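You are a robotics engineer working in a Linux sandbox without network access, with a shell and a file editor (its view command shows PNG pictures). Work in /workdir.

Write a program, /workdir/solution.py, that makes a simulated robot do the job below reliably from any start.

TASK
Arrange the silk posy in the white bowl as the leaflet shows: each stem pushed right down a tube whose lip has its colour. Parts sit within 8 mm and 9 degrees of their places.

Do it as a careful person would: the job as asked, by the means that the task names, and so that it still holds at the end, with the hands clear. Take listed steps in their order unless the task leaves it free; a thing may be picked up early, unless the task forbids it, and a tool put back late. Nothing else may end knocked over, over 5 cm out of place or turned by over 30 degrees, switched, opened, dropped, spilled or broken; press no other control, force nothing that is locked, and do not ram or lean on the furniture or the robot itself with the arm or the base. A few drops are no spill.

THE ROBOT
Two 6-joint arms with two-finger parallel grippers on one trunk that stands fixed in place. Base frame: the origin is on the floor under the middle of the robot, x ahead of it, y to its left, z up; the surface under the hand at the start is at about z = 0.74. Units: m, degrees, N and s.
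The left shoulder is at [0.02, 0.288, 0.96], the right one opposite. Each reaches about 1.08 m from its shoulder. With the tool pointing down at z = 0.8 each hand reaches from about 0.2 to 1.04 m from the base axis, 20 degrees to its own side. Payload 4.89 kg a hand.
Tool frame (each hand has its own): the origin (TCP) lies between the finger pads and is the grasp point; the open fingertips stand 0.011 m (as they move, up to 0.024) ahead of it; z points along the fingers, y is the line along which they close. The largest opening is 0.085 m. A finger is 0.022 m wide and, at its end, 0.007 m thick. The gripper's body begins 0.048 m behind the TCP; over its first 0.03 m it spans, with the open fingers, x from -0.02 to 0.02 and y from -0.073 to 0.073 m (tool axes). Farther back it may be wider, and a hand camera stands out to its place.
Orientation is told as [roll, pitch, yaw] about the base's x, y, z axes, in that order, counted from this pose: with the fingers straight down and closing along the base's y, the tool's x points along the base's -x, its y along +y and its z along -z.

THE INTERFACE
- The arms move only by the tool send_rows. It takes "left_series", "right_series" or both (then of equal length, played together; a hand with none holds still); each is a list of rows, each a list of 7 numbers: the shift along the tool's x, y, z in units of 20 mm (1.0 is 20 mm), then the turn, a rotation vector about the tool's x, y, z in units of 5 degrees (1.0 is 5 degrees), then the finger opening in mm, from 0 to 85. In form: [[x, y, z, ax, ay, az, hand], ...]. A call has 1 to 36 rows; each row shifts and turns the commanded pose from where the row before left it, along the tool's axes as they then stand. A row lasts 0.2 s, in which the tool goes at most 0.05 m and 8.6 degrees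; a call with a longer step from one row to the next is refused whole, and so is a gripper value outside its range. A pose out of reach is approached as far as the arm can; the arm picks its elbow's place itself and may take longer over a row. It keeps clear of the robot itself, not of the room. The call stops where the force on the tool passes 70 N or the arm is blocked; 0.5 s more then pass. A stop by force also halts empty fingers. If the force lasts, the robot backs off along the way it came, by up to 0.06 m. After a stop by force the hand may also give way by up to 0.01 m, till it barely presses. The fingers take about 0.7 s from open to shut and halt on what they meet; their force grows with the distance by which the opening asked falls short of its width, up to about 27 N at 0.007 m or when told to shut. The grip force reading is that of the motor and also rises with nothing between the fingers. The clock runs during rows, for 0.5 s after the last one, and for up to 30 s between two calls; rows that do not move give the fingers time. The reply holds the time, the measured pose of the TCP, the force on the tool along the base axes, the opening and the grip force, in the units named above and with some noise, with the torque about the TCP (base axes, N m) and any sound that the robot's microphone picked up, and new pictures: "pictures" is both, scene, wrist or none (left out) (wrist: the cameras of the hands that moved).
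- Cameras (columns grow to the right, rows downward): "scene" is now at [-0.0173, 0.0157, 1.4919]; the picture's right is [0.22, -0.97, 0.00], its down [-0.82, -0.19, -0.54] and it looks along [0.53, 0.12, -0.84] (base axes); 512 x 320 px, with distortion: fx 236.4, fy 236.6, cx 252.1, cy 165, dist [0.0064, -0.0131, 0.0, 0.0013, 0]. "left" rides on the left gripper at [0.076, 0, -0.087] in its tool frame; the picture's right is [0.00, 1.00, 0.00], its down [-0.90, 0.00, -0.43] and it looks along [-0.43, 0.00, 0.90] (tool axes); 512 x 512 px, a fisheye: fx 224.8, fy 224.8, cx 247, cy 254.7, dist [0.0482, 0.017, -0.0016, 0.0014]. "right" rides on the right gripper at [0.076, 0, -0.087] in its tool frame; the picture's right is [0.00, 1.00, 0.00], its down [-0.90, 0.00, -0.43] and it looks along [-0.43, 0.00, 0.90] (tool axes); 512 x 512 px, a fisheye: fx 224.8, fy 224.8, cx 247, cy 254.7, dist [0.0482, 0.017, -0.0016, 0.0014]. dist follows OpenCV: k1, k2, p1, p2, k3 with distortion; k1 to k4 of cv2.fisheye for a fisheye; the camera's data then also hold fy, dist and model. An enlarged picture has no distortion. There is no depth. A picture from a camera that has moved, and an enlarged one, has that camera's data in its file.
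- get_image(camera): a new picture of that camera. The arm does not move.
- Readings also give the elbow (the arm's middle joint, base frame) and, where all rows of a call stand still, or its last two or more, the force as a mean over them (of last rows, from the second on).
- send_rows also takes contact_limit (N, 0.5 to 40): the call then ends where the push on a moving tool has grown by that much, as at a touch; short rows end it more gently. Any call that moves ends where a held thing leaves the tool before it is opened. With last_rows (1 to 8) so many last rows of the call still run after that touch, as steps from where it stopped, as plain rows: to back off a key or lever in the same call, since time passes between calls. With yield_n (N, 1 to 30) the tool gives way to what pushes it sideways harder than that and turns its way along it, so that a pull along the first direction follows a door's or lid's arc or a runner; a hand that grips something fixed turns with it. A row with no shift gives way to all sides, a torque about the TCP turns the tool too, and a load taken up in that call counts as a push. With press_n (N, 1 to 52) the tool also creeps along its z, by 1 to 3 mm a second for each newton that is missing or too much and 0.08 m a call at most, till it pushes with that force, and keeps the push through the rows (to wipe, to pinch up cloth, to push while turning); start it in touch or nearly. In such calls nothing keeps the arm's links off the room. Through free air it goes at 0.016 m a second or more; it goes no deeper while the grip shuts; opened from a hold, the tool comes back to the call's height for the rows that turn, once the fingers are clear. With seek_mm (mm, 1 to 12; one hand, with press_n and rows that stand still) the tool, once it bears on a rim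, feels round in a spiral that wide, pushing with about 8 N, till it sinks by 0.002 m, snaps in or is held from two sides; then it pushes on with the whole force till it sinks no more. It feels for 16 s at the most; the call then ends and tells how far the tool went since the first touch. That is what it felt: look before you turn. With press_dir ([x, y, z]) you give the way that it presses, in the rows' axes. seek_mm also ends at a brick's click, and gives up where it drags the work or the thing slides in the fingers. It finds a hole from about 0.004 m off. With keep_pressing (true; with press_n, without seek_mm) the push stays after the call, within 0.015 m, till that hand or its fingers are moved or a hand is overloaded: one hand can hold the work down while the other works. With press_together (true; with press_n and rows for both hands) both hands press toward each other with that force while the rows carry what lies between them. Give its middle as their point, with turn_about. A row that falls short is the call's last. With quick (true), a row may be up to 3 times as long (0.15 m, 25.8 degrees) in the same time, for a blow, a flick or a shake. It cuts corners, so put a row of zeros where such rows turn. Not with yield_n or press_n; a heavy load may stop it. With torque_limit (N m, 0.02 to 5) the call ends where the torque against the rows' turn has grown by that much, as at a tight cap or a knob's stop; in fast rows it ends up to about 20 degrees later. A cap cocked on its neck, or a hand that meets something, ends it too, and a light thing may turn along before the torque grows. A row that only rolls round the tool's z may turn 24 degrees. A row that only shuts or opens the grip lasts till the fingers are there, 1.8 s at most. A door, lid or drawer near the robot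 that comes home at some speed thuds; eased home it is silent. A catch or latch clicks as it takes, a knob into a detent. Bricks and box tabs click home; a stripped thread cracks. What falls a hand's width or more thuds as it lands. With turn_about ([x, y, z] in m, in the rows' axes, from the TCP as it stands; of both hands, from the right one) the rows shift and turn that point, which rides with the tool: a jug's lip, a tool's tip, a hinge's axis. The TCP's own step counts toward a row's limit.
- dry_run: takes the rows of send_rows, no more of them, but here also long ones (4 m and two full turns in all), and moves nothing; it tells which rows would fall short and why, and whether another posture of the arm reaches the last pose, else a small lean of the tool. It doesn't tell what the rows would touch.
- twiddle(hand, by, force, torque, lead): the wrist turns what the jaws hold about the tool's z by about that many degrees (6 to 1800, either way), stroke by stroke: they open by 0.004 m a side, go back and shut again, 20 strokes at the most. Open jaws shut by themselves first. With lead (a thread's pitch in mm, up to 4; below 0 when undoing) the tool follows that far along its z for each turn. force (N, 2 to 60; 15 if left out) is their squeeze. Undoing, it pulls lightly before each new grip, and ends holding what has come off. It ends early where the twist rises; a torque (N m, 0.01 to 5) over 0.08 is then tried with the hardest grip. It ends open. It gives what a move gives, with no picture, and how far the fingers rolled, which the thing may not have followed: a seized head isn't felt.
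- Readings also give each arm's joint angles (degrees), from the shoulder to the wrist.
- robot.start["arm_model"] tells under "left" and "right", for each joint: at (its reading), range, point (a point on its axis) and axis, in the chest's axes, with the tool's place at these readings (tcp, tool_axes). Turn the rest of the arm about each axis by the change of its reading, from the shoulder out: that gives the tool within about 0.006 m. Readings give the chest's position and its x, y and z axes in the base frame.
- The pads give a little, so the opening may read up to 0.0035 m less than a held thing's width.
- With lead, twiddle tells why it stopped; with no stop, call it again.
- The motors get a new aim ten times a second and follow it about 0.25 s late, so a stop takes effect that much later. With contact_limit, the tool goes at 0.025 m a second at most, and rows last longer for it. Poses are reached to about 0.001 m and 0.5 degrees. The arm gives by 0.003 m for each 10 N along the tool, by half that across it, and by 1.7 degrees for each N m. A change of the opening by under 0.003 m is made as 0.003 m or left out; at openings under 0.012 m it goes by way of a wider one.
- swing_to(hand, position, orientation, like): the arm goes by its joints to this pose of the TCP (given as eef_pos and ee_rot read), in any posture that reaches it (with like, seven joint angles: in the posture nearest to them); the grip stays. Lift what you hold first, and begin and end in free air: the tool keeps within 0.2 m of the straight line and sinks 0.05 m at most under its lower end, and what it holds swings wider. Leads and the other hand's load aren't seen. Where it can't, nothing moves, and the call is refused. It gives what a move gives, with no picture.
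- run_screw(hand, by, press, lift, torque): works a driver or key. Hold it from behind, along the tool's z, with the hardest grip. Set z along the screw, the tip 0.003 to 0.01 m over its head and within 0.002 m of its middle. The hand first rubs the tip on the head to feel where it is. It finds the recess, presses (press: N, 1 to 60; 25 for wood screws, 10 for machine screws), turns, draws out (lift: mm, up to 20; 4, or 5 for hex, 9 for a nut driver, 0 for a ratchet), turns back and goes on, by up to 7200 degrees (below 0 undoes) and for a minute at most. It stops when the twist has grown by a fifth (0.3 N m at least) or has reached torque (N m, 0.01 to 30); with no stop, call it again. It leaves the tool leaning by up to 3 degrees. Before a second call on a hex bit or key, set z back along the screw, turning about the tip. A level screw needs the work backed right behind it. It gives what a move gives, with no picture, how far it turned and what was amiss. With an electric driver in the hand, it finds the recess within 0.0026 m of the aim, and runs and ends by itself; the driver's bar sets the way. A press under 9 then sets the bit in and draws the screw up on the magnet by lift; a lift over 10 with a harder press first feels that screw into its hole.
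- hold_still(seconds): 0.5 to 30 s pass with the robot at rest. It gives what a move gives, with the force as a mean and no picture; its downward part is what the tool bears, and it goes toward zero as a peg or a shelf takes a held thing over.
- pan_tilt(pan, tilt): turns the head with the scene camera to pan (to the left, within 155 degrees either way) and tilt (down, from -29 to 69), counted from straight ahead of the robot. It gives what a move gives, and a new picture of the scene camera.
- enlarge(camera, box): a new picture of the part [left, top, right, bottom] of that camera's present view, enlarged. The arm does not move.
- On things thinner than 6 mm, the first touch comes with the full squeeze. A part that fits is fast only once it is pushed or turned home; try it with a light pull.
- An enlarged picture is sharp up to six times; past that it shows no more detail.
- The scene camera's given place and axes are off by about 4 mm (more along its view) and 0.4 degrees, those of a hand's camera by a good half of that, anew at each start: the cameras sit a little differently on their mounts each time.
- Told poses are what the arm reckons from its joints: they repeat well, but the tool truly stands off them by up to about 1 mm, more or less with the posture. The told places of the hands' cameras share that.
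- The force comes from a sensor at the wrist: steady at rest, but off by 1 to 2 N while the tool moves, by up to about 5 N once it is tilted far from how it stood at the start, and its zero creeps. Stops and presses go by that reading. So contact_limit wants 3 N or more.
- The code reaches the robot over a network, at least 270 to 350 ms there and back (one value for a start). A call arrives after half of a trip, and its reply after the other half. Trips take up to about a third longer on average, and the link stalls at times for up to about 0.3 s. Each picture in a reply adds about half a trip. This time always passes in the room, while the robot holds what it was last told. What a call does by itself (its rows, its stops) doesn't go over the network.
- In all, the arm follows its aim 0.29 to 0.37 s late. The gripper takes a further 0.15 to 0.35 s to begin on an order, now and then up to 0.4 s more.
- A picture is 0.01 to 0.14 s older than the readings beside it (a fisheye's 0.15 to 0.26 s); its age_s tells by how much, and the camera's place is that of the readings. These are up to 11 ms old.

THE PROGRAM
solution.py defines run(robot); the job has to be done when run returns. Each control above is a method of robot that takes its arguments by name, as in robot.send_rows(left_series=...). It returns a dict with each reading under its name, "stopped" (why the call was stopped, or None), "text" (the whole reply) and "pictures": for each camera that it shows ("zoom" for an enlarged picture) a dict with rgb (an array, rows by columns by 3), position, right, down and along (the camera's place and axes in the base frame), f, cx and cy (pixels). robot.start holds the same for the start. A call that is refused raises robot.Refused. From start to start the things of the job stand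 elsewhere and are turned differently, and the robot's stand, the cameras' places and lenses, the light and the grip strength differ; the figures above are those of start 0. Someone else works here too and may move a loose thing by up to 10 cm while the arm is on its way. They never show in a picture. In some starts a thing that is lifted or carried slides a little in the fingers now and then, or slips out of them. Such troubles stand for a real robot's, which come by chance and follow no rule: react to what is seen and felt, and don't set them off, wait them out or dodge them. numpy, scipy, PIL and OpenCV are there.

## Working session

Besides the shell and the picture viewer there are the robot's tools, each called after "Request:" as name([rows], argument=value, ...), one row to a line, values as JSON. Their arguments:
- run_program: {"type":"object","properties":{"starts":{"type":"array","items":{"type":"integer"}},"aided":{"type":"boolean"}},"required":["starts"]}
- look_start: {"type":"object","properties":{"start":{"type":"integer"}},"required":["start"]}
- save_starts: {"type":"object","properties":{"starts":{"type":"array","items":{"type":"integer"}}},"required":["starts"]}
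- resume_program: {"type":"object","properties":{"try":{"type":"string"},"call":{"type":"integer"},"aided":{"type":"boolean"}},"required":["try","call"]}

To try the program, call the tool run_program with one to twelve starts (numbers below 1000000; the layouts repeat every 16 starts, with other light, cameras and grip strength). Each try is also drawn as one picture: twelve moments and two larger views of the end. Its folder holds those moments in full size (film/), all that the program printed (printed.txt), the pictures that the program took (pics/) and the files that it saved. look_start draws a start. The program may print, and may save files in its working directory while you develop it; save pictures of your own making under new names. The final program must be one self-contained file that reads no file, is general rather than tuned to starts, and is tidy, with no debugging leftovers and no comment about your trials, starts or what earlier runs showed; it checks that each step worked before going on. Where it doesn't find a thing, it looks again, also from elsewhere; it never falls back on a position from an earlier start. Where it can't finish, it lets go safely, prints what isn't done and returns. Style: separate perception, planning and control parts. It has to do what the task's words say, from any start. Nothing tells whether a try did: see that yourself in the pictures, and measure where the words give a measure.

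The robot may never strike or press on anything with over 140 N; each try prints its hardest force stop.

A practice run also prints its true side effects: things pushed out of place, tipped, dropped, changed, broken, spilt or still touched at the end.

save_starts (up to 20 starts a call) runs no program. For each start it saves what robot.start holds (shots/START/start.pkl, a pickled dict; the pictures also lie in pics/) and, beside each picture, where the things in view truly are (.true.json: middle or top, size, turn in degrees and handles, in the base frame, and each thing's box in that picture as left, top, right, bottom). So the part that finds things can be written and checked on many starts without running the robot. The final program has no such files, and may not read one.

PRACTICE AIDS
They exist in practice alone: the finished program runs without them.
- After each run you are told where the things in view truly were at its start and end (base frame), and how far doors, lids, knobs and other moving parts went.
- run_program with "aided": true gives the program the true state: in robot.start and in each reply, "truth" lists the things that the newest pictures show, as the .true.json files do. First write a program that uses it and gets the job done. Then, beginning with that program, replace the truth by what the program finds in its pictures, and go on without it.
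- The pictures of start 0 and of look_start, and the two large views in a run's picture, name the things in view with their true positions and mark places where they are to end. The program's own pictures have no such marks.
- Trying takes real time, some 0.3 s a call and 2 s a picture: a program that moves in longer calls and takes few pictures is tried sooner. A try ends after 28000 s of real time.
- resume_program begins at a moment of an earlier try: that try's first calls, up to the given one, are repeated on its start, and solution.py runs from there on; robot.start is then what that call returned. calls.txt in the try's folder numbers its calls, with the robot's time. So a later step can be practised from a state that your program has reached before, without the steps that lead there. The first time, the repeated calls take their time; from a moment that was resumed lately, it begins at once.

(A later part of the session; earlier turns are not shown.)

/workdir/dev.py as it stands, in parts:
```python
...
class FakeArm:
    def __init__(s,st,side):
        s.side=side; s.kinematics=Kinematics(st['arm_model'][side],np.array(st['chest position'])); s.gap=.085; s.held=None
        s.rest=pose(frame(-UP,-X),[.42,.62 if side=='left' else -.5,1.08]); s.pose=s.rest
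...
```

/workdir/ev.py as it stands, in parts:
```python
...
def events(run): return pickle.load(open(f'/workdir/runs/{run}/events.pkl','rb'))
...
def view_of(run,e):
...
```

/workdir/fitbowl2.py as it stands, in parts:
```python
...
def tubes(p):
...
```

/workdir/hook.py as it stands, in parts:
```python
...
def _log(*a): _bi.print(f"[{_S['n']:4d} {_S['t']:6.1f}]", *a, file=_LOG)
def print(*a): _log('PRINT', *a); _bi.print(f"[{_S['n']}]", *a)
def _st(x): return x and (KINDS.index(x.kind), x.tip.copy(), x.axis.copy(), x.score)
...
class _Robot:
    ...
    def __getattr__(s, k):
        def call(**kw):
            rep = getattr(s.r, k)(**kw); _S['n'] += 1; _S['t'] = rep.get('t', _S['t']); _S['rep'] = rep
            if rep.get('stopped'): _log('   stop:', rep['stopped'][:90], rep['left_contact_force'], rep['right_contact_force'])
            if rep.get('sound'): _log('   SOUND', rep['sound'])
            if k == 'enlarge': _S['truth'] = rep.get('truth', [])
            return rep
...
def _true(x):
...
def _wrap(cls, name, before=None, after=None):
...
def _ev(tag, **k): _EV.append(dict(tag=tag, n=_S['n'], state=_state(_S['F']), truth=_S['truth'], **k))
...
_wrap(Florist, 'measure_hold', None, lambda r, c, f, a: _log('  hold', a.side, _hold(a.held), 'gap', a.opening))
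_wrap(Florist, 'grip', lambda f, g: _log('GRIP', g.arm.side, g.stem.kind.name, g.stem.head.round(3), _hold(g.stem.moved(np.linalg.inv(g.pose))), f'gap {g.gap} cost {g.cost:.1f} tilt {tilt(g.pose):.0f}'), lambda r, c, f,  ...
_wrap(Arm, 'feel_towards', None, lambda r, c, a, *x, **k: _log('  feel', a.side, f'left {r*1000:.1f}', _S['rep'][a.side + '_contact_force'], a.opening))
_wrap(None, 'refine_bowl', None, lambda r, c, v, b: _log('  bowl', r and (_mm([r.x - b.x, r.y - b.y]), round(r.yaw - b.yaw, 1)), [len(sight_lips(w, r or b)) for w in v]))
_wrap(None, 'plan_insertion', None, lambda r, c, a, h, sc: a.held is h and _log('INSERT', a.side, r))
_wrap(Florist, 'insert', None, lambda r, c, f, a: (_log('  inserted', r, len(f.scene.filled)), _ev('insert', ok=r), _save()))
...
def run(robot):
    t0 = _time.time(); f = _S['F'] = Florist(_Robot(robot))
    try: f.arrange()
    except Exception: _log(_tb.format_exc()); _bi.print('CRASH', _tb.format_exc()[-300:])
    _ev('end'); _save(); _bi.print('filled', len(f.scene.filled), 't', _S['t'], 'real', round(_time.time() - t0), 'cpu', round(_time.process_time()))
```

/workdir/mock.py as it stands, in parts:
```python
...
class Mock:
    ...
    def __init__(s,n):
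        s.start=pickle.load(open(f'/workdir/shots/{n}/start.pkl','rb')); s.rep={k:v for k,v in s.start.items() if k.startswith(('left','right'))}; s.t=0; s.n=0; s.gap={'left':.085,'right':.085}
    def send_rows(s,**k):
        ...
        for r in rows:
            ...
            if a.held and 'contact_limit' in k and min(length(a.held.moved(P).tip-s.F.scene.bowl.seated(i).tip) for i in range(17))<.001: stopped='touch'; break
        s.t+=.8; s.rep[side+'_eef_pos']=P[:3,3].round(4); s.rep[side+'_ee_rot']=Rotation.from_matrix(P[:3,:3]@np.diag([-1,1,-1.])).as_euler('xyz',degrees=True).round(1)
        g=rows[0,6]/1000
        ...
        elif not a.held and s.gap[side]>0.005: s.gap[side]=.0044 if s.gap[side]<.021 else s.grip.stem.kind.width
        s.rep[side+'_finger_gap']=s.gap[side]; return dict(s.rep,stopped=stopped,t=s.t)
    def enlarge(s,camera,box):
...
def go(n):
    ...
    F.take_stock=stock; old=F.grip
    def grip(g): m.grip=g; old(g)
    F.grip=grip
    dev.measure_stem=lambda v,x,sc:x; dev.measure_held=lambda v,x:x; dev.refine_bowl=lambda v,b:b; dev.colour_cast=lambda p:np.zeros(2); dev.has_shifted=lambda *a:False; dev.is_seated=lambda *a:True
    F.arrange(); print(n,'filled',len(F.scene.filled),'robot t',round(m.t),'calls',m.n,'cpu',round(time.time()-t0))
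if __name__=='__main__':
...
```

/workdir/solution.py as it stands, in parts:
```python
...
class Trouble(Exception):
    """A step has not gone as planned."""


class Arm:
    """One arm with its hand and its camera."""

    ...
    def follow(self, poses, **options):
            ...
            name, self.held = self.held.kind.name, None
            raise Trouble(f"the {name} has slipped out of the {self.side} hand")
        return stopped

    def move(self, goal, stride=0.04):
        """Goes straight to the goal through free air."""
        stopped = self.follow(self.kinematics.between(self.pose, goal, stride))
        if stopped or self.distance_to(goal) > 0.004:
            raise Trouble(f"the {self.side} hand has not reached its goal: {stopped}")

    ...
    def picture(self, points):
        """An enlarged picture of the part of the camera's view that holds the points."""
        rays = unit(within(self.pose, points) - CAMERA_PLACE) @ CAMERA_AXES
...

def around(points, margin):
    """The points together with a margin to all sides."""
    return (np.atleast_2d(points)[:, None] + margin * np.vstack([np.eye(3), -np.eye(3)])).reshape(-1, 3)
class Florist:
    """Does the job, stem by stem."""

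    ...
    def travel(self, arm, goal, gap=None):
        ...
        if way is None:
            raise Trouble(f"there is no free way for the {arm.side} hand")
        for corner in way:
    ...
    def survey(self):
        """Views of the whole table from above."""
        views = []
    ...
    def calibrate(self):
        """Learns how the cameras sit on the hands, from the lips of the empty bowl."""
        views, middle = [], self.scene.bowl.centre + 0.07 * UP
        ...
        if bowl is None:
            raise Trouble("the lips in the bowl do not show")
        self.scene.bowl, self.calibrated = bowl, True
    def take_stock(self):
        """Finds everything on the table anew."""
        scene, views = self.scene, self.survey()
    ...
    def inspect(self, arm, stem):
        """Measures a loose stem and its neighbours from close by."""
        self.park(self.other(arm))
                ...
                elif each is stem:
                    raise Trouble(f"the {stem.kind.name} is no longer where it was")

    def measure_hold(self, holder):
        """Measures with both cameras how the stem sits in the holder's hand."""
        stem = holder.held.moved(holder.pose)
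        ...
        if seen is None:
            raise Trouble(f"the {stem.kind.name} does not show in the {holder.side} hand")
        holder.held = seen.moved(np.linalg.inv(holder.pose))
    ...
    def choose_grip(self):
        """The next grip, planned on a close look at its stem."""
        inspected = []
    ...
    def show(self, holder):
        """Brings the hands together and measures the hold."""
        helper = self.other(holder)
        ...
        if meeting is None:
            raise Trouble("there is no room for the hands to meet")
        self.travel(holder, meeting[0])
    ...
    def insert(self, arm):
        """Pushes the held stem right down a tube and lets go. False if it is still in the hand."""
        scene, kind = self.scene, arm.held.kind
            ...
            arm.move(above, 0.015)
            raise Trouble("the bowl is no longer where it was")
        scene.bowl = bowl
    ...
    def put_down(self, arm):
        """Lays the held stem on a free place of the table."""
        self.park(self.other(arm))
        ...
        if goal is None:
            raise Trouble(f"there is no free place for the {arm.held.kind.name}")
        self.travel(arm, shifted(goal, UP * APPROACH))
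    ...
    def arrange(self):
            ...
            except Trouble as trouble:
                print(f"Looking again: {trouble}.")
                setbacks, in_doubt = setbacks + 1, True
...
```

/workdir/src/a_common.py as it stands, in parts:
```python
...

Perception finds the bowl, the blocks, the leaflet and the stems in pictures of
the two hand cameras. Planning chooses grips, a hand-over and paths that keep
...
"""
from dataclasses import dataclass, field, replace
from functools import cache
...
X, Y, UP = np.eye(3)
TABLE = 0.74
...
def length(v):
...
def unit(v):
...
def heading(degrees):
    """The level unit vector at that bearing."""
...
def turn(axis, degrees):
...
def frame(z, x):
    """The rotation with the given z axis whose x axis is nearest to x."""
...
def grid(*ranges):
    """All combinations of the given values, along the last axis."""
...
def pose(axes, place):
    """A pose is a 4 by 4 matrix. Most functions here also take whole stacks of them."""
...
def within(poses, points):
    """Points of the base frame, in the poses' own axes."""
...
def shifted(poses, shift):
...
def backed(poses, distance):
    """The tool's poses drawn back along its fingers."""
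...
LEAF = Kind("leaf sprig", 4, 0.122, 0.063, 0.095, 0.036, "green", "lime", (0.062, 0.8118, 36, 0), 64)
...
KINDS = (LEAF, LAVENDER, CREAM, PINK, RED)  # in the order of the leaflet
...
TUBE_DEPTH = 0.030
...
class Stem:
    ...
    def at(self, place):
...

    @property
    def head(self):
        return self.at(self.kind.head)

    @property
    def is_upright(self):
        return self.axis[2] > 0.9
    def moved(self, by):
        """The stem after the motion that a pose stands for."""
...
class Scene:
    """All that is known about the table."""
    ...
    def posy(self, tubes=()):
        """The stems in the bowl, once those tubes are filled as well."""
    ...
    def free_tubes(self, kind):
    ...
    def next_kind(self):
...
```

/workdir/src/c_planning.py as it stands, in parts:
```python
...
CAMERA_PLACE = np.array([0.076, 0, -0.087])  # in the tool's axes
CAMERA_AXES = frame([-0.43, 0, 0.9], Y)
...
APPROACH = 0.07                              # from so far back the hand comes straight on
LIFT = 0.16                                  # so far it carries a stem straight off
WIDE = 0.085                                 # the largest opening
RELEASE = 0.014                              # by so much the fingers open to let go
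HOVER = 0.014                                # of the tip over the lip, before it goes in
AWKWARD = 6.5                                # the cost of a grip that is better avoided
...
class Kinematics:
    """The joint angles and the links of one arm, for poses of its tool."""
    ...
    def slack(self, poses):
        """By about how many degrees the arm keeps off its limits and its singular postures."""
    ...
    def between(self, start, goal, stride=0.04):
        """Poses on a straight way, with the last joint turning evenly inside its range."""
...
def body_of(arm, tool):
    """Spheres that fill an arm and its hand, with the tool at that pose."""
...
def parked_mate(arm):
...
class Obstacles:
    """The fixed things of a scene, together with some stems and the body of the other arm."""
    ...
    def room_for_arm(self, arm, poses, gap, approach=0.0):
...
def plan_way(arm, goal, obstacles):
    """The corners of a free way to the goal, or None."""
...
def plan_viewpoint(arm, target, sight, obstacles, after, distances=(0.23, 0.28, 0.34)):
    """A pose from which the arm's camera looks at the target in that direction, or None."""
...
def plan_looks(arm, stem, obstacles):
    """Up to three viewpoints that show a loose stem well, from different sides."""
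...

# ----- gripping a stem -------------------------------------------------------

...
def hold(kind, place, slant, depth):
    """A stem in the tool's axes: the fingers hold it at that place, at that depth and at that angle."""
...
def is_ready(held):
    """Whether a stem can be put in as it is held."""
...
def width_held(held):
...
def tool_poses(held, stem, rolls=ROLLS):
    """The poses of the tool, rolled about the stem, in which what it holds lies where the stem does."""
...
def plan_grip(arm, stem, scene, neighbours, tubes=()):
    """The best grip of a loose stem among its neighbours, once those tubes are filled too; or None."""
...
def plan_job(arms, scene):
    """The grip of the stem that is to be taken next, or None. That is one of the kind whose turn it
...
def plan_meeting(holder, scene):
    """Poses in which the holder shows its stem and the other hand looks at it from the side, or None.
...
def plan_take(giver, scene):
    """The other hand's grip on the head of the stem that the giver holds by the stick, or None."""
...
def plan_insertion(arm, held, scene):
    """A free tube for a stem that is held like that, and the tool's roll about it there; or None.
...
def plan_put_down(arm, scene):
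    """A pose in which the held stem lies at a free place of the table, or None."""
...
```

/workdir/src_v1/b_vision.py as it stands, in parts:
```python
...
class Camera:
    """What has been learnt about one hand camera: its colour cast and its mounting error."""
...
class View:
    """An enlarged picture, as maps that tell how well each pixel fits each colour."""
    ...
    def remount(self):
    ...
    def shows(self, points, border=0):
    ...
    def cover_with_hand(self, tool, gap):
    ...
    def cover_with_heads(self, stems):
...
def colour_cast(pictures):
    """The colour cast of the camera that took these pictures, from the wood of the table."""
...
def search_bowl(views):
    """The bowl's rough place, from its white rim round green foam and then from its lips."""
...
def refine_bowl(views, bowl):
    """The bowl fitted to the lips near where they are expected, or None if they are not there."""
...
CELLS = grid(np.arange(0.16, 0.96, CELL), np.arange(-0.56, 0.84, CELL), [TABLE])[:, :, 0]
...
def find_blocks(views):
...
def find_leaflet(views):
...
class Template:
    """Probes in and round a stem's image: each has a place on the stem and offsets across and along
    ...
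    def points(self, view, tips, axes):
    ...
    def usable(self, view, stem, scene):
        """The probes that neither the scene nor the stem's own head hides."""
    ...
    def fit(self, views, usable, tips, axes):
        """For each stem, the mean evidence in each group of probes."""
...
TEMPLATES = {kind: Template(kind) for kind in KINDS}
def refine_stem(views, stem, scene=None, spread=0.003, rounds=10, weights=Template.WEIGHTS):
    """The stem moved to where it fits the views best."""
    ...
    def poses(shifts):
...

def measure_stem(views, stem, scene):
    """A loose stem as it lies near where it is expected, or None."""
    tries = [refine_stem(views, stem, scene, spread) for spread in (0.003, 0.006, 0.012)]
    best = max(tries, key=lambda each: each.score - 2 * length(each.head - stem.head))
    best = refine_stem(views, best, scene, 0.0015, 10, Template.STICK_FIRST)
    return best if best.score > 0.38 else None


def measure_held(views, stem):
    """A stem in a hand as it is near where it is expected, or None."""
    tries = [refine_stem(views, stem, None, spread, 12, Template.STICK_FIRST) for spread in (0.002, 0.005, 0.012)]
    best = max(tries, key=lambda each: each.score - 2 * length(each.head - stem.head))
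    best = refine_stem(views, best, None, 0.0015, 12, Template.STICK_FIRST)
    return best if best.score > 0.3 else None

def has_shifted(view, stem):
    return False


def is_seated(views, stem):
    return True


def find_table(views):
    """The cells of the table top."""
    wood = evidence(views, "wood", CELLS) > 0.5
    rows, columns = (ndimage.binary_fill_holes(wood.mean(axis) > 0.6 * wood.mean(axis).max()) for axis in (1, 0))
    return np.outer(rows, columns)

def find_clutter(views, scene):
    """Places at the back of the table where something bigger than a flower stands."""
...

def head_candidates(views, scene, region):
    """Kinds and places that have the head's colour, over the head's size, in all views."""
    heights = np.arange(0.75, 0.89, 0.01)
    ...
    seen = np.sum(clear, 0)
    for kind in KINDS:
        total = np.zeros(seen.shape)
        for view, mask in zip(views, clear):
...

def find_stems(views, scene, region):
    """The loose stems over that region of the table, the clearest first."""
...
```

View /tmp/m.png

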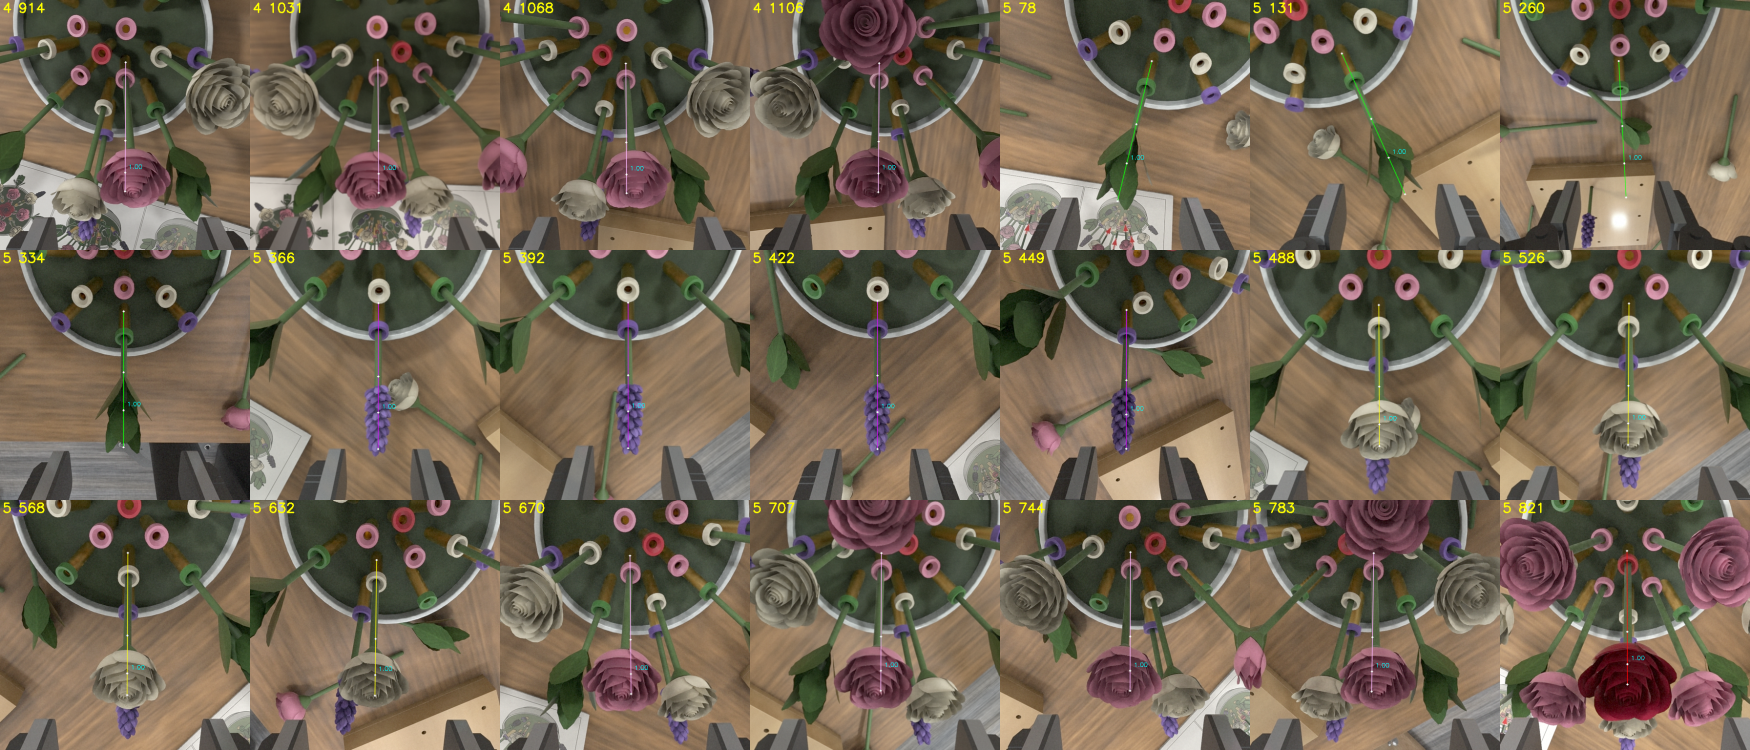

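```bash
cd /workdir && python3 - <<'EOF'
def sub(s,a,b):
    assert s.count(a)==1,(s.count(a),a)
    return s.replace(a,b)
s=open('src/b_vision.py').read()
old=s[s.index("def has_shifted"):s.index("def find_table")]
new='''def has_shifted(view, stem):
    return False


def is_seated(views, stem):
    """Whether the views show a stem of that kind in that place."""
    template, seen = TEMPLATES[stem.kind], refine_stem(views, stem, None, 0.002, 6)
    head = template.fit(views, [template.usable(view, seen, None) for view in views], seen.tip[None], seen.axis[None])[0, 4]
    aside = [length(np.cross(seen.head - stem.head, unit(stem.head - view.place))) for view in views]
    return head > 0.55 and np.mean(aside) < 0.007


'''
s=s.replace(old,new)
old=s[s.index("def measure_stem"):s.index("def measure_held")]
new='''def measure_stem(views, stem, scene):
    """A loose stem as it lies near where it is expected, or None."""
    tries = [refine_stem(views, stem, scene, spread) for spread in (0.003, 0.006, 0.012)]
    if max(each.score for each in tries) < 0.62:
        others = [other for other in scene.loose if other is not stem] + scene.posy()
        nearby = find_stems(views, scene, length(CELLS - stem.head * [1, 1, 0] - TABLE * UP) < 0.08, [stem.kind])
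        tries += [each for each in nearby if not is_ghost(views, each, others)]
    best = max(tries, key=lambda each: each.score - 2 * length(each.head - stem.head))
    best = refine_stem(views, best, scene, 0.0015, 10, Template.STICK_FIRST)
    return best if best.score > 0.38 else None


'''
s=s.replace(old,new)
s=sub(s,"def head_candidates(views, scene, region):","def head_candidates(views, scene, region, kinds):")
s=sub(s,"""    for kind in KINDS:
        total = np.zeros(seen.shape)""","""    for kind in kinds:
        total = np.zeros(seen.shape)""")
s=sub(s,"def find_stems(views, scene, region):","def find_stems(views, scene, region, kinds=KINDS):")
s=sub(s,"head_candidates(views, scene, region):\n        found","head_candidates(views, scene, region, kinds):\n        found")
open('src/b_vision.py','w').write(s)

s=open('src/c_planning.py').read()
s=sub(s,'''# ----- gripping a stem ---''','''def plan_round(arm, scene):
    """Viewpoints that together show all of the posy."""
    obstacles, looks = Obstacles(scene, scene.posy() + scene.loose, parked_mate(arm)), []
    for sight in [-UP] + [unit(0.5 * heading(bearing) - UP) for bearing in (0, 90, 180, 270)]:
        look = plan_viewpoint(arm, scene.bowl.centre + 0.14 * UP, sight, obstacles, looks[-1] if looks else arm.pose)
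        looks += [] if look is None else [look]
    return looks


# ----- gripping a stem ---''')
open('src/c_planning.py','w').write(s)
EOF
cat > src/d_control.py <<'EOF'


# =============================================================================
# Control
# =============================================================================

PATIENCE = 8  # so many setbacks in a row end the job


class Trouble(Exception):
    """A step has not gone as planned."""


class Arm:
    """One arm with its hand and its camera."""

    def __init__(self, robot, side):
        self.robot, self.side, self.camera = robot, side, Camera()
        self.kinematics = Kinematics(robot.start["arm_model"][side], np.array(robot.start["chest position"]))
        self.lens = {key: robot.start["pictures"][side][key] for key in ("f", "cx", "cy")}
        self.rest = pose(frame(-UP, -X), [0.42, 0.62 if side == "left" else -0.5, 1.08])
        self.mate = None    # the other arm
        self.asked = WIDE   # the opening that the fingers are told
        self.held = None    # the stem in the hand, in the tool's axes
        self.read(robot.start)

    def read(self, reply):
        turned = Rotation.from_euler("xyz", reply[self.side + "_ee_rot"], degrees=True).as_matrix()
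        self.pose = pose(turned @ frame(-UP, -X), np.array(reply[self.side + "_eef_pos"]))
        self.opening = reply[self.side + "_finger_gap"]

    @property
    def gap(self):
        return round(self.asked or self.opening, 3)

    @property
    def load(self):
        """The held stem in the base frame."""
        return self.held.moved(self.pose)

    def distance_to(self, goal):
        return length(goal[:3, 3] - self.pose[:3, 3])

    def send(self, rows, **options):
        """Plays the rows, and tells whether they were stopped."""
        rows = [[*map(float, row), 1000.0 * self.asked] for row in rows]
        for start in range(0, len(rows), 36):
            try:
                reply = self.robot.send_rows(**{self.side + "_series": rows[start:start + 36]}, **options)
            except self.robot.Refused as refusal:
                raise Trouble(f"a move of the {self.side} hand was refused: {refusal}") from refusal
            self.read(reply)
            if reply["stopped"]:
                return True
        return False

    def follow(self, poses, **options):
        steps = np.linalg.inv(poses[:-1]) @ poses[1:]
        rows = np.hstack([steps[:, :3, 3] / 0.02, Rotation.from_matrix(steps[:, :3, :3]).as_rotvec(degrees=True) / 5])
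        stopped = self.send([*rows, np.zeros(6)], **options)
        if self.held and stopped:
            self.send(np.zeros((2, 6)))
        if self.held and self.opening < 0.002:
            name, self.held = self.held.kind.name, None
            raise Trouble(f"the {name} has slipped out of the {self.side} hand")
        return stopped

    def move(self, goal, stride=0.04):
        """Goes straight to the goal through free air."""
        if self.follow(self.kinematics.between(self.pose, goal, stride)) or self.distance_to(goal) > 0.004:
            raise Trouble(f"the {self.side} hand has not reached its goal")

    def touches(self, goal, stride=0.004, force=5):
        """Goes straight towards the goal, and tells whether something has stopped it."""
        return self.follow(self.kinematics.between(self.pose, goal, stride), contact_limit=force)

    def set_fingers(self, gap):
        self.asked = min(gap, WIDE)
        self.send(np.zeros((3, 6)))

    def let_go(self, gap):
        self.held = None
        self.set_fingers(gap)

    def picture(self, points):
        """An enlarged picture of the part of the camera's view that holds the points."""
        rays = unit(within(self.pose, points) - CAMERA_PLACE) @ CAMERA_AXES
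        pixels = unit(rays[:, :2]) * np.arccos(rays[:, 2:]) * self.lens["f"] + [self.lens["cx"], self.lens["cy"]]
        half = np.clip(np.ptp(pixels, axis=0).max() / 2 + 8, 60, 130)
        middle = np.clip((pixels.min(0) + pixels.max(0)) / 2, half + 1, 511 - half)
        box = [int(edge) for edge in (*(middle - half), *(middle + half))]
        return self.robot.enlarge(camera=self.side, box=box)["pictures"]["zoom"]


def around(points, margin):
    """The points together with a margin to all sides."""
    return (np.atleast_2d(points)[:, None] + margin * np.vstack([np.eye(3), -np.eye(3)])).reshape(-1, 3)


class Florist:
    """Does the job, stem by stem."""

    def __init__(self, robot):
        self.arms = left, right = Arm(robot, "left"), Arm(robot, "right")
        left.mate, right.mate = right, left
        self.scene, self.calibrated = Scene(), False

    # ----- getting about -----

    def obstacles(self, arm, but=None):
        stems = self.scene.posy() + [stem for stem in self.scene.loose if stem is not but]
        return Obstacles(self.scene, stems + ([arm.mate.load] if arm.mate.held else []), body_of(arm.mate, arm.mate.pose))

    def travel(self, arm, goal, gap=None):
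        arm.asked = gap or arm.asked
        way = plan_way(arm, goal, self.obstacles(arm))
        if way is None:
            raise Trouble(f"there is no free way for the {arm.side} hand")
        for corner in way:
            arm.move(corner)

    def park(self, arm):
        if arm.distance_to(arm.rest) > 0.01:
            self.travel(arm, arm.rest)

    # ----- looking -----

    def look(self, arm, points):
        view = View(arm.picture(points), arm.camera)
        for each in self.arms:
            view.cover_with_hand(each.pose, each.opening)
        view.cover_with_heads(self.scene.posy())
        return view

    def look_from(self, arm, viewpoints, points):
        views = []
        for viewpoint in viewpoints:
            self.travel(arm, viewpoint, WIDE)
            views.append(self.look(arm, points))
        return views

    def look_closely(self, arm, stem):
        self.park(arm.mate)
        return self.look_from(arm, plan_looks(arm, stem, self.obstacles(arm, but=stem)), around(stem.ends, 0.035))

    def survey(self):
        """Views of the whole table from above."""
        views = []
        for arm, rows in zip(self.arms, ((0.62, 0.44, 0.26), (-0.28, -0.1, 0.08))):
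            self.park(arm.mate)
            pictures = []
            for x, y in [(0.42, y) for y in rows] + [(0.62, y) for y in rows[::-1]]:
                self.travel(arm, pose(frame(-UP, -X), [x + CAMERA_PLACE[0], y, 1.06]), WIDE)
                pictures.append(arm.picture(grid([x - 0.19, x + 0.22], [y], [TABLE]).reshape(-1, 3)))
            if not arm.camera.cast.any():
                arm.camera.cast = colour_cast(pictures)
            views += [View(picture, arm.camera) for picture in pictures]
        return views

    def calibrate(self):
        """Learns how the cameras sit on the hands, from the lips of the empty bowl."""
        views, middle = [], self.scene.bowl.centre + 0.07 * UP
        for arm, side in zip(self.arms[::-1], (-1, 1)):
            self.park(arm.mate)
            for yaw, pitch, distance in ((0, 0, 0.26), (-100 * side, 0, 0.19), (70 * side, 0, 0.19), (0, -20, 0.19)):
                axes = turn(UP, yaw) @ turn(Y, pitch) @ frame(-UP, -X)
                goal = pose(axes, middle - axes @ (distance * unit([-0.2, 0, 1]) + CAMERA_PLACE))
                if arm.kinematics.slack(goal) > 0 and self.obstacles(arm).room_for_arm(arm, goal, WIDE) > 0.015:
                    views += self.look_from(arm, [goal], around(middle, 0.085))
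        bowl = calibrate(views, [arm.camera for arm in self.arms], self.scene.bowl)
        if bowl is None:
            raise Trouble("the lips in the bowl do not show")
        self.scene.bowl, self.calibrated = bowl, True

    def take_stock(self):
        """Finds everything on the table anew."""
        scene, views = self.scene, self.survey()
        rough = search_bowl(views)
        if scene.bowl:
            rough.yaw += 90 * round((scene.bowl.yaw - rough.yaw) / 90)
        scene.bowl, scene.leaflet = rough, find_leaflet(views)
        if not self.calibrated:
            self.calibrate()
        for view in views:
            view.remount()
            view.cover_with_heads(scene.posy())
        scene.bowl = refine_bowl(views, scene.bowl) or scene.bowl
        scene.table, scene.leaflet, scene.blocks = find_table(views), find_leaflet(views), find_blocks(views)
        scene.clutter = find_clutter(views, scene)
        found = find_stems(views, scene, ndimage.binary_dilation(scene.table, iterations=12))
        scene.loose = [stem for kind in KINDS
                       for stem in [s for s in found if s.kind is kind][:len(scene.free_tubes(kind))]]

    def inspect(self, arm, stem):
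        """Measures a loose stem and its neighbours from close by."""
        views = self.look_closely(arm, stem)
        for each in self.scene.loose:
            if each is stem or sum(view.shows(each.at(np.array([0, each.kind.head]))).all() for view in views) >= 2:
                seen = measure_stem(views, each, self.scene) if len(views) >= 2 else None
                if seen:
                    each.tip, each.axis = seen.tip, seen.axis
                elif each is stem:
                    raise Trouble(f"the {stem.kind.name} is no longer where it was")

    def measure_hold(self, holder):
        """Measures with both cameras how the stem sits in the holder's hand."""
        stem = holder.load
        views = [self.look(arm, around(stem.at(np.array([0, stem.kind.head])), 0.02)) for arm in self.arms]
        seen = measure_held(views, stem)
        if seen is None:
            raise Trouble(f"the {stem.kind.name} does not show in the {holder.side} hand")
        holder.held = seen.moved(np.linalg.inv(holder.pose))

    def review(self, arm, tubes, views):
        """Takes those tubes off the filled ones whose stems show neither in the views nor on a closer look."""
        for tube in sorted(tubes):
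            stem = self.scene.bowl.seated(tube)
            if not is_seated(views, stem) and not is_seated(self.look_closely(arm, stem), stem):
                self.scene.filled.remove(tube)
        if not self.scene.filled >= tubes:
            raise Trouble("a stem does not stand in its tube")

    def review_posy(self):
        arm = min(self.arms, key=lambda arm: length(self.scene.bowl.centre - arm.kinematics.base))
        self.park(arm.mate)
        views = self.look_from(arm, plan_round(arm, self.scene), around(self.scene.bowl.centre + 0.14 * UP, 0.13))
        self.scene.bowl = refine_bowl(views, self.scene.bowl) or self.scene.bowl
        self.review(arm, set(self.scene.filled), views)

    # ----- handling a stem -----

    def choose_grip(self):
        """The next grip, planned on a close look at its stem."""
        scene, inspected = self.scene, []
        while grip := plan_job(self.arms, scene):
            if grip.stem in inspected:
                return grip
            with self.attempt(grip):
                self.inspect(grip.arm, grip.stem)
            inspected.append(grip.stem)
            closer = plan_grip(grip.arm, grip.stem, scene, [stem for stem in scene.loose if stem is not grip.stem])
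            if closer and closer.cost < min(grip.cost + 2, AWKWARD):
                return closer
        raise Trouble(f"no {scene.next_kind().name} is to be had")

    @contextmanager
    def attempt(self, grip):
        """Keeps a grip in mind if it leads to trouble, so that another one is preferred next time."""
        self.scene.failures.append(grip.pose)
        yield
        self.scene.failures.pop()

    def grip(self, grip):
        """Closes a hand on a stem. False, with the hand drawn back, if it has not got it."""
        arm, start = grip.arm, backed(grip.pose, APPROACH)
        self.travel(arm, start, grip.gap)
        arm.move(backed(grip.pose, 0.045))
        if not arm.touches(grip.pose) or arm.distance_to(grip.pose) < 0.003:
            held = grip.stem.moved(np.linalg.inv(arm.pose))
            arm.set_fingers(0)
            if 0.45 * width_held(held) < arm.opening < width_held(held) + 0.004:
                arm.held = held
                return True
            arm.set_fingers(max(grip.gap, arm.opening + 0.006))
        arm.move(start, 0.015)
        return False

    def pick(self, grip):
        arm, name = grip.arm, grip.stem.kind.name
        self.park(arm.mate)
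        if not self.grip(grip):
            raise Trouble(f"the {arm.side} hand has not got the {name}")
        if arm.touches(shifted(grip.pose, grip.lift * 0.03), force=12):
            arm.touches(grip.pose)
            arm.let_go(grip.gap)
            arm.move(backed(arm.pose, APPROACH), 0.015)
            raise Trouble(f"the {name} does not come free")
        self.scene.loose.remove(grip.stem)
        arm.move(shifted(grip.pose, grip.lift * LIFT), 0.025)

    def show(self, holder):
        """Brings the hands together and measures the hold."""
        self.park(holder.mate)
        meeting = plan_meeting(holder, self.scene)
        if meeting is None:
            raise Trouble("there is no room for the hands to meet")
        self.travel(holder, meeting[0])
        self.travel(holder.mate, meeting[1], WIDE)
        self.measure_hold(holder)

    def hand_over(self, giver):
        """Has the other hand take the stem by its head, and returns the arm that holds it then."""
        grip = plan_take(giver, self.scene)
        if grip is None or not self.grip(grip):
            return giver
        giver.let_go(0.022)
        giver.move(backed(giver.pose, 0.09), 0.02)
        giver.set_fingers(WIDE)
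        self.measure_hold(grip.arm)
        return grip.arm

    def insert(self, arm):
        """Pushes the held stem right down a tube and lets go. False if it is still in the hand."""
        scene = self.scene
        self.park(arm.mate)
        plan = plan_insertion(arm, arm.held, scene)
        if plan is None:
            raise Trouble(f"the {arm.side} hand cannot bring the {arm.held.kind.name} to a tube")
        tube, roll = plan

        def at_depth(depth):
            seated = scene.bowl.seated(tube)
            return shifted(tool_poses(arm.held, seated, np.array([roll]))[0], seated.axis * (TUBE_DEPTH - depth))

        above = shifted(at_depth(-HOVER), 0.04 * UP)
        self.travel(arm, above)
        view = self.look(arm, around(scene.bowl.centre + 0.07 * UP, 0.07))
        view.cover_with_heads([arm.load])
        bowl = refine_bowl([view], scene.bowl)
        if bowl is None:
            raise Trouble("the bowl is no longer where it was")
        scene.bowl = bowl
        if has_shifted(self.look(arm, around(arm.load.at(np.array([0, arm.held.kind.bare])), 0.01)), arm.load):
            return False
        if arm.touches(at_depth(-HOVER), 0.005) or not self.push_home(arm, at_depth, tube):
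            arm.move(at_depth(-HOVER), 0.004)
            arm.move(above, 0.015)
            return False
        arm.let_go(arm.opening + RELEASE)
        scene.filled.add(tube)
        arm.move(backed(arm.pose, APPROACH), 0.01)
        self.review(arm, {tube}, [self.look(arm, around(scene.bowl.seated(tube).ends, 0.03))])
        return True

    def push_home(self, arm, at_depth, tube):
        """Pushes the stem into the tube below it, and tells whether it has met the tube's bottom."""
        arm.move(at_depth(-0.005), 0.003)
        touched = (arm.touches(at_depth(TUBE_DEPTH - 0.006), 0.002, 7)
                   or arm.touches(at_depth(TUBE_DEPTH + 0.005), 0.001, 5))
        depth = (at_depth(0) - arm.pose)[:3, 3] @ self.scene.bowl.tube(tube)[1]
        return touched and abs(depth - TUBE_DEPTH) < 0.004 and not has_shifted(self.look(arm, around(arm.load.at(np.array([0.02, arm.held.kind.bare])), 0.01)), arm.load)

    def put_down(self, arm):
        """Lays the held stem on a free place of the table."""
        self.park(arm.mate)
        goal = plan_put_down(arm, self.scene)
        if goal is None:
            raise Trouble(f"there is no free place for the {arm.held.kind.name}")
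        self.travel(arm, shifted(goal, UP * APPROACH))
        arm.touches(goal, force=4)
        self.scene.loose.append(arm.load)
        arm.let_go(arm.opening + RELEASE)
        arm.move(backed(arm.pose, APPROACH), 0.015)

    def place_next(self):
        """Puts one more stem into the bowl, or else lays one down where it is easier to take."""
        grip = self.choose_grip()
        arm, kind = grip.arm, grip.stem.kind
        with self.attempt(grip):
            self.pick(grip)
            for _ in range(4):
                if kind is not self.scene.next_kind() or (kind is LEAF and not is_ready(arm.held)):
                    return self.put_down(arm)
                self.show(arm)
                if kind is not LEAF and not is_ready(arm.held):
                    arm = self.hand_over(arm)
                if is_ready(arm.held) and self.insert(arm):
                    return None
            raise Trouble(f"the {kind.name} does not go into its tube")

    # ----- the whole job -----

    def free_hands(self):
        for arm in self.arms:
            if arm.held:
                self.put_down(arm)

    def arrange(self):
        """Fills the tubes and checks the posy. True if all stems stand in their tubes."""
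        in_doubt, setbacks, most = True, 0, 0
        while setbacks < PATIENCE:
            try:
                if in_doubt:
                    self.free_hands()
                    self.take_stock()
                    in_doubt = False
                if self.scene.next_kind() is None:
                    self.review_posy()
                    return True
                self.place_next()
            except Trouble as trouble:
                print(f"Looking again: {trouble}.")
                in_doubt = True
            setbacks = 0 if len(self.scene.filled) > most else setbacks + (1 if in_doubt else 0.5)
            most = max(most, len(self.scene.filled))
        return False

    def withdraw(self):
        """Lets go of what is still held and takes the hands away from the table."""
        for step in (self.free_hands, lambda: self.park(self.arms[0]), lambda: self.park(self.arms[1])):
            try:
                step()
            except Trouble as trouble:
                print(f"While withdrawing: {trouble}.")


def run(robot):
    florist = Florist(robot)
    done = florist.arrange()
    florist.withdraw()
    missing = [f"{len(tubes)} x {kind.name}" for kind in KINDS if (tubes := florist.scene.free_tubes(kind))]
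    print("The posy is arranged." if done else f"Not done: {', '.join(missing) or 'the last check of the posy'}.")
EOF
python3 - <<'EOF'
import os; os.chdir('/workdir')
def sub(s,a,b):
    assert s.count(a)==1,(s.count(a),a)
    return s.replace(a,b)
s=open('src/a_common.py').read()
s=sub(s,"from dataclasses","from contextlib import contextmanager\nfrom dataclasses")
s=sub(s,'''    @property
    def is_upright''','''    @property
    def ends(self):
        return self.at(np.array([0, self.kind.length]))

    @property
    def is_upright''')
open('src/a_common.py','w').write(s)
s=open('hook.py').read()
s=sub(s,"""            if rep.get('stopped'): _log('   stop:', rep['stopped'][:90], rep['left_contact_force'], rep['right_contact_force'])
""","""            if rep.get('stopped') and 'as much as was asked' not in rep['stopped']: _log('   stop:', rep['stopped'][:200])
            for w in ('short', 'sound', 'microphone', 'thud'):
                if w in rep['text'][:rep['text'].find('truth')]: i = rep['text'].find(w); _log('   TEXT', rep['text'][max(0, i - 60):i + 160].replace('\\n', ' ')); break
""")
s=sub(s,"""            if rep.get('sound'): _log('   SOUND', rep['sound'])
""","")
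s=sub(s,"""_wrap(Arm, 'feel_towards', None, lambda r, c, a, *x, **k: _log('  feel', a.side, f'left {r*1000:.1f}', _S['rep'][a.side + '_contact_force'], a.opening))""",
"""def _tipe(a, g):
    if not a.held: return ''
    e = a.load.tip - a.held.moved(g).tip; ax = a.load.axis; return f'tip off {length(np.cross(e, ax))*1000:.1f}'
_wrap(Arm, 'touches', None, lambda r, c, a, g, *x, **k: _log('  feel', a.side, r, f'left {a.distance_to(g)*1000:.1f}', _tipe(a, g), _S['rep'][a.side + '_contact_force'], a.opening))
_wrap(Arm, 'move', None, lambda r, c, a, g, *x: x == (0.003,) and _log('  pre', _tipe(a, g)))
_wrap(None, 'has_shifted', None, lambda r, c, v, x: (_log('  shifted', r, _true(x)), _ev('shift', views=[v.n], stem=_st(x))))
_wrap(None, 'is_seated', None, lambda r, c, v, x: (r or _log('  NOT SEATED', x.kind.name, len(v), _true(x)), _ev('seated', views=[w.n for w in v], stem=_st(x), ok=r)))""")
s=sub(s,"lambda r, c, f, g: _log('  got', g.arm.opening))","lambda r, c, f, g: _log('  got', r, g.arm.opening))")
s=sub(s,"a.held is h and _log('INSERT', a.side, r))","a.held is h and _log('INSERT', a.side, r and (r[0], int(r[1]))))")
s=sub(s,"round(r.yaw - b.yaw, 1))","round(float(r.yaw - b.yaw), 1))")
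s=sub(s,"    try: f.arrange()\n","    try: _bi.print('done', f.arrange()); f.withdraw()\n")
open('hook.py','w').write(s)
s=open('mock.py').read()
s=sub(s,"def grip(g): m.grip=g; old(g)","def grip(g): m.grip=g; return old(g)")
s=sub(s,"    F.arrange(); print(n,","    r=F.arrange(); F.withdraw(); print(n,r,")
open('mock.py','w').write(s)
EOF
export OMP_NUM_THREADS=1; (python3 mock.py 4 & python3 mock.py 6; wait); python3 build.py hook.py
```

```text
4 True filled 17 robot t 1353 calls 677 cpu 31
6 True filled 17 robot t 1355 calls 674 cpu 37
1775 lines
```

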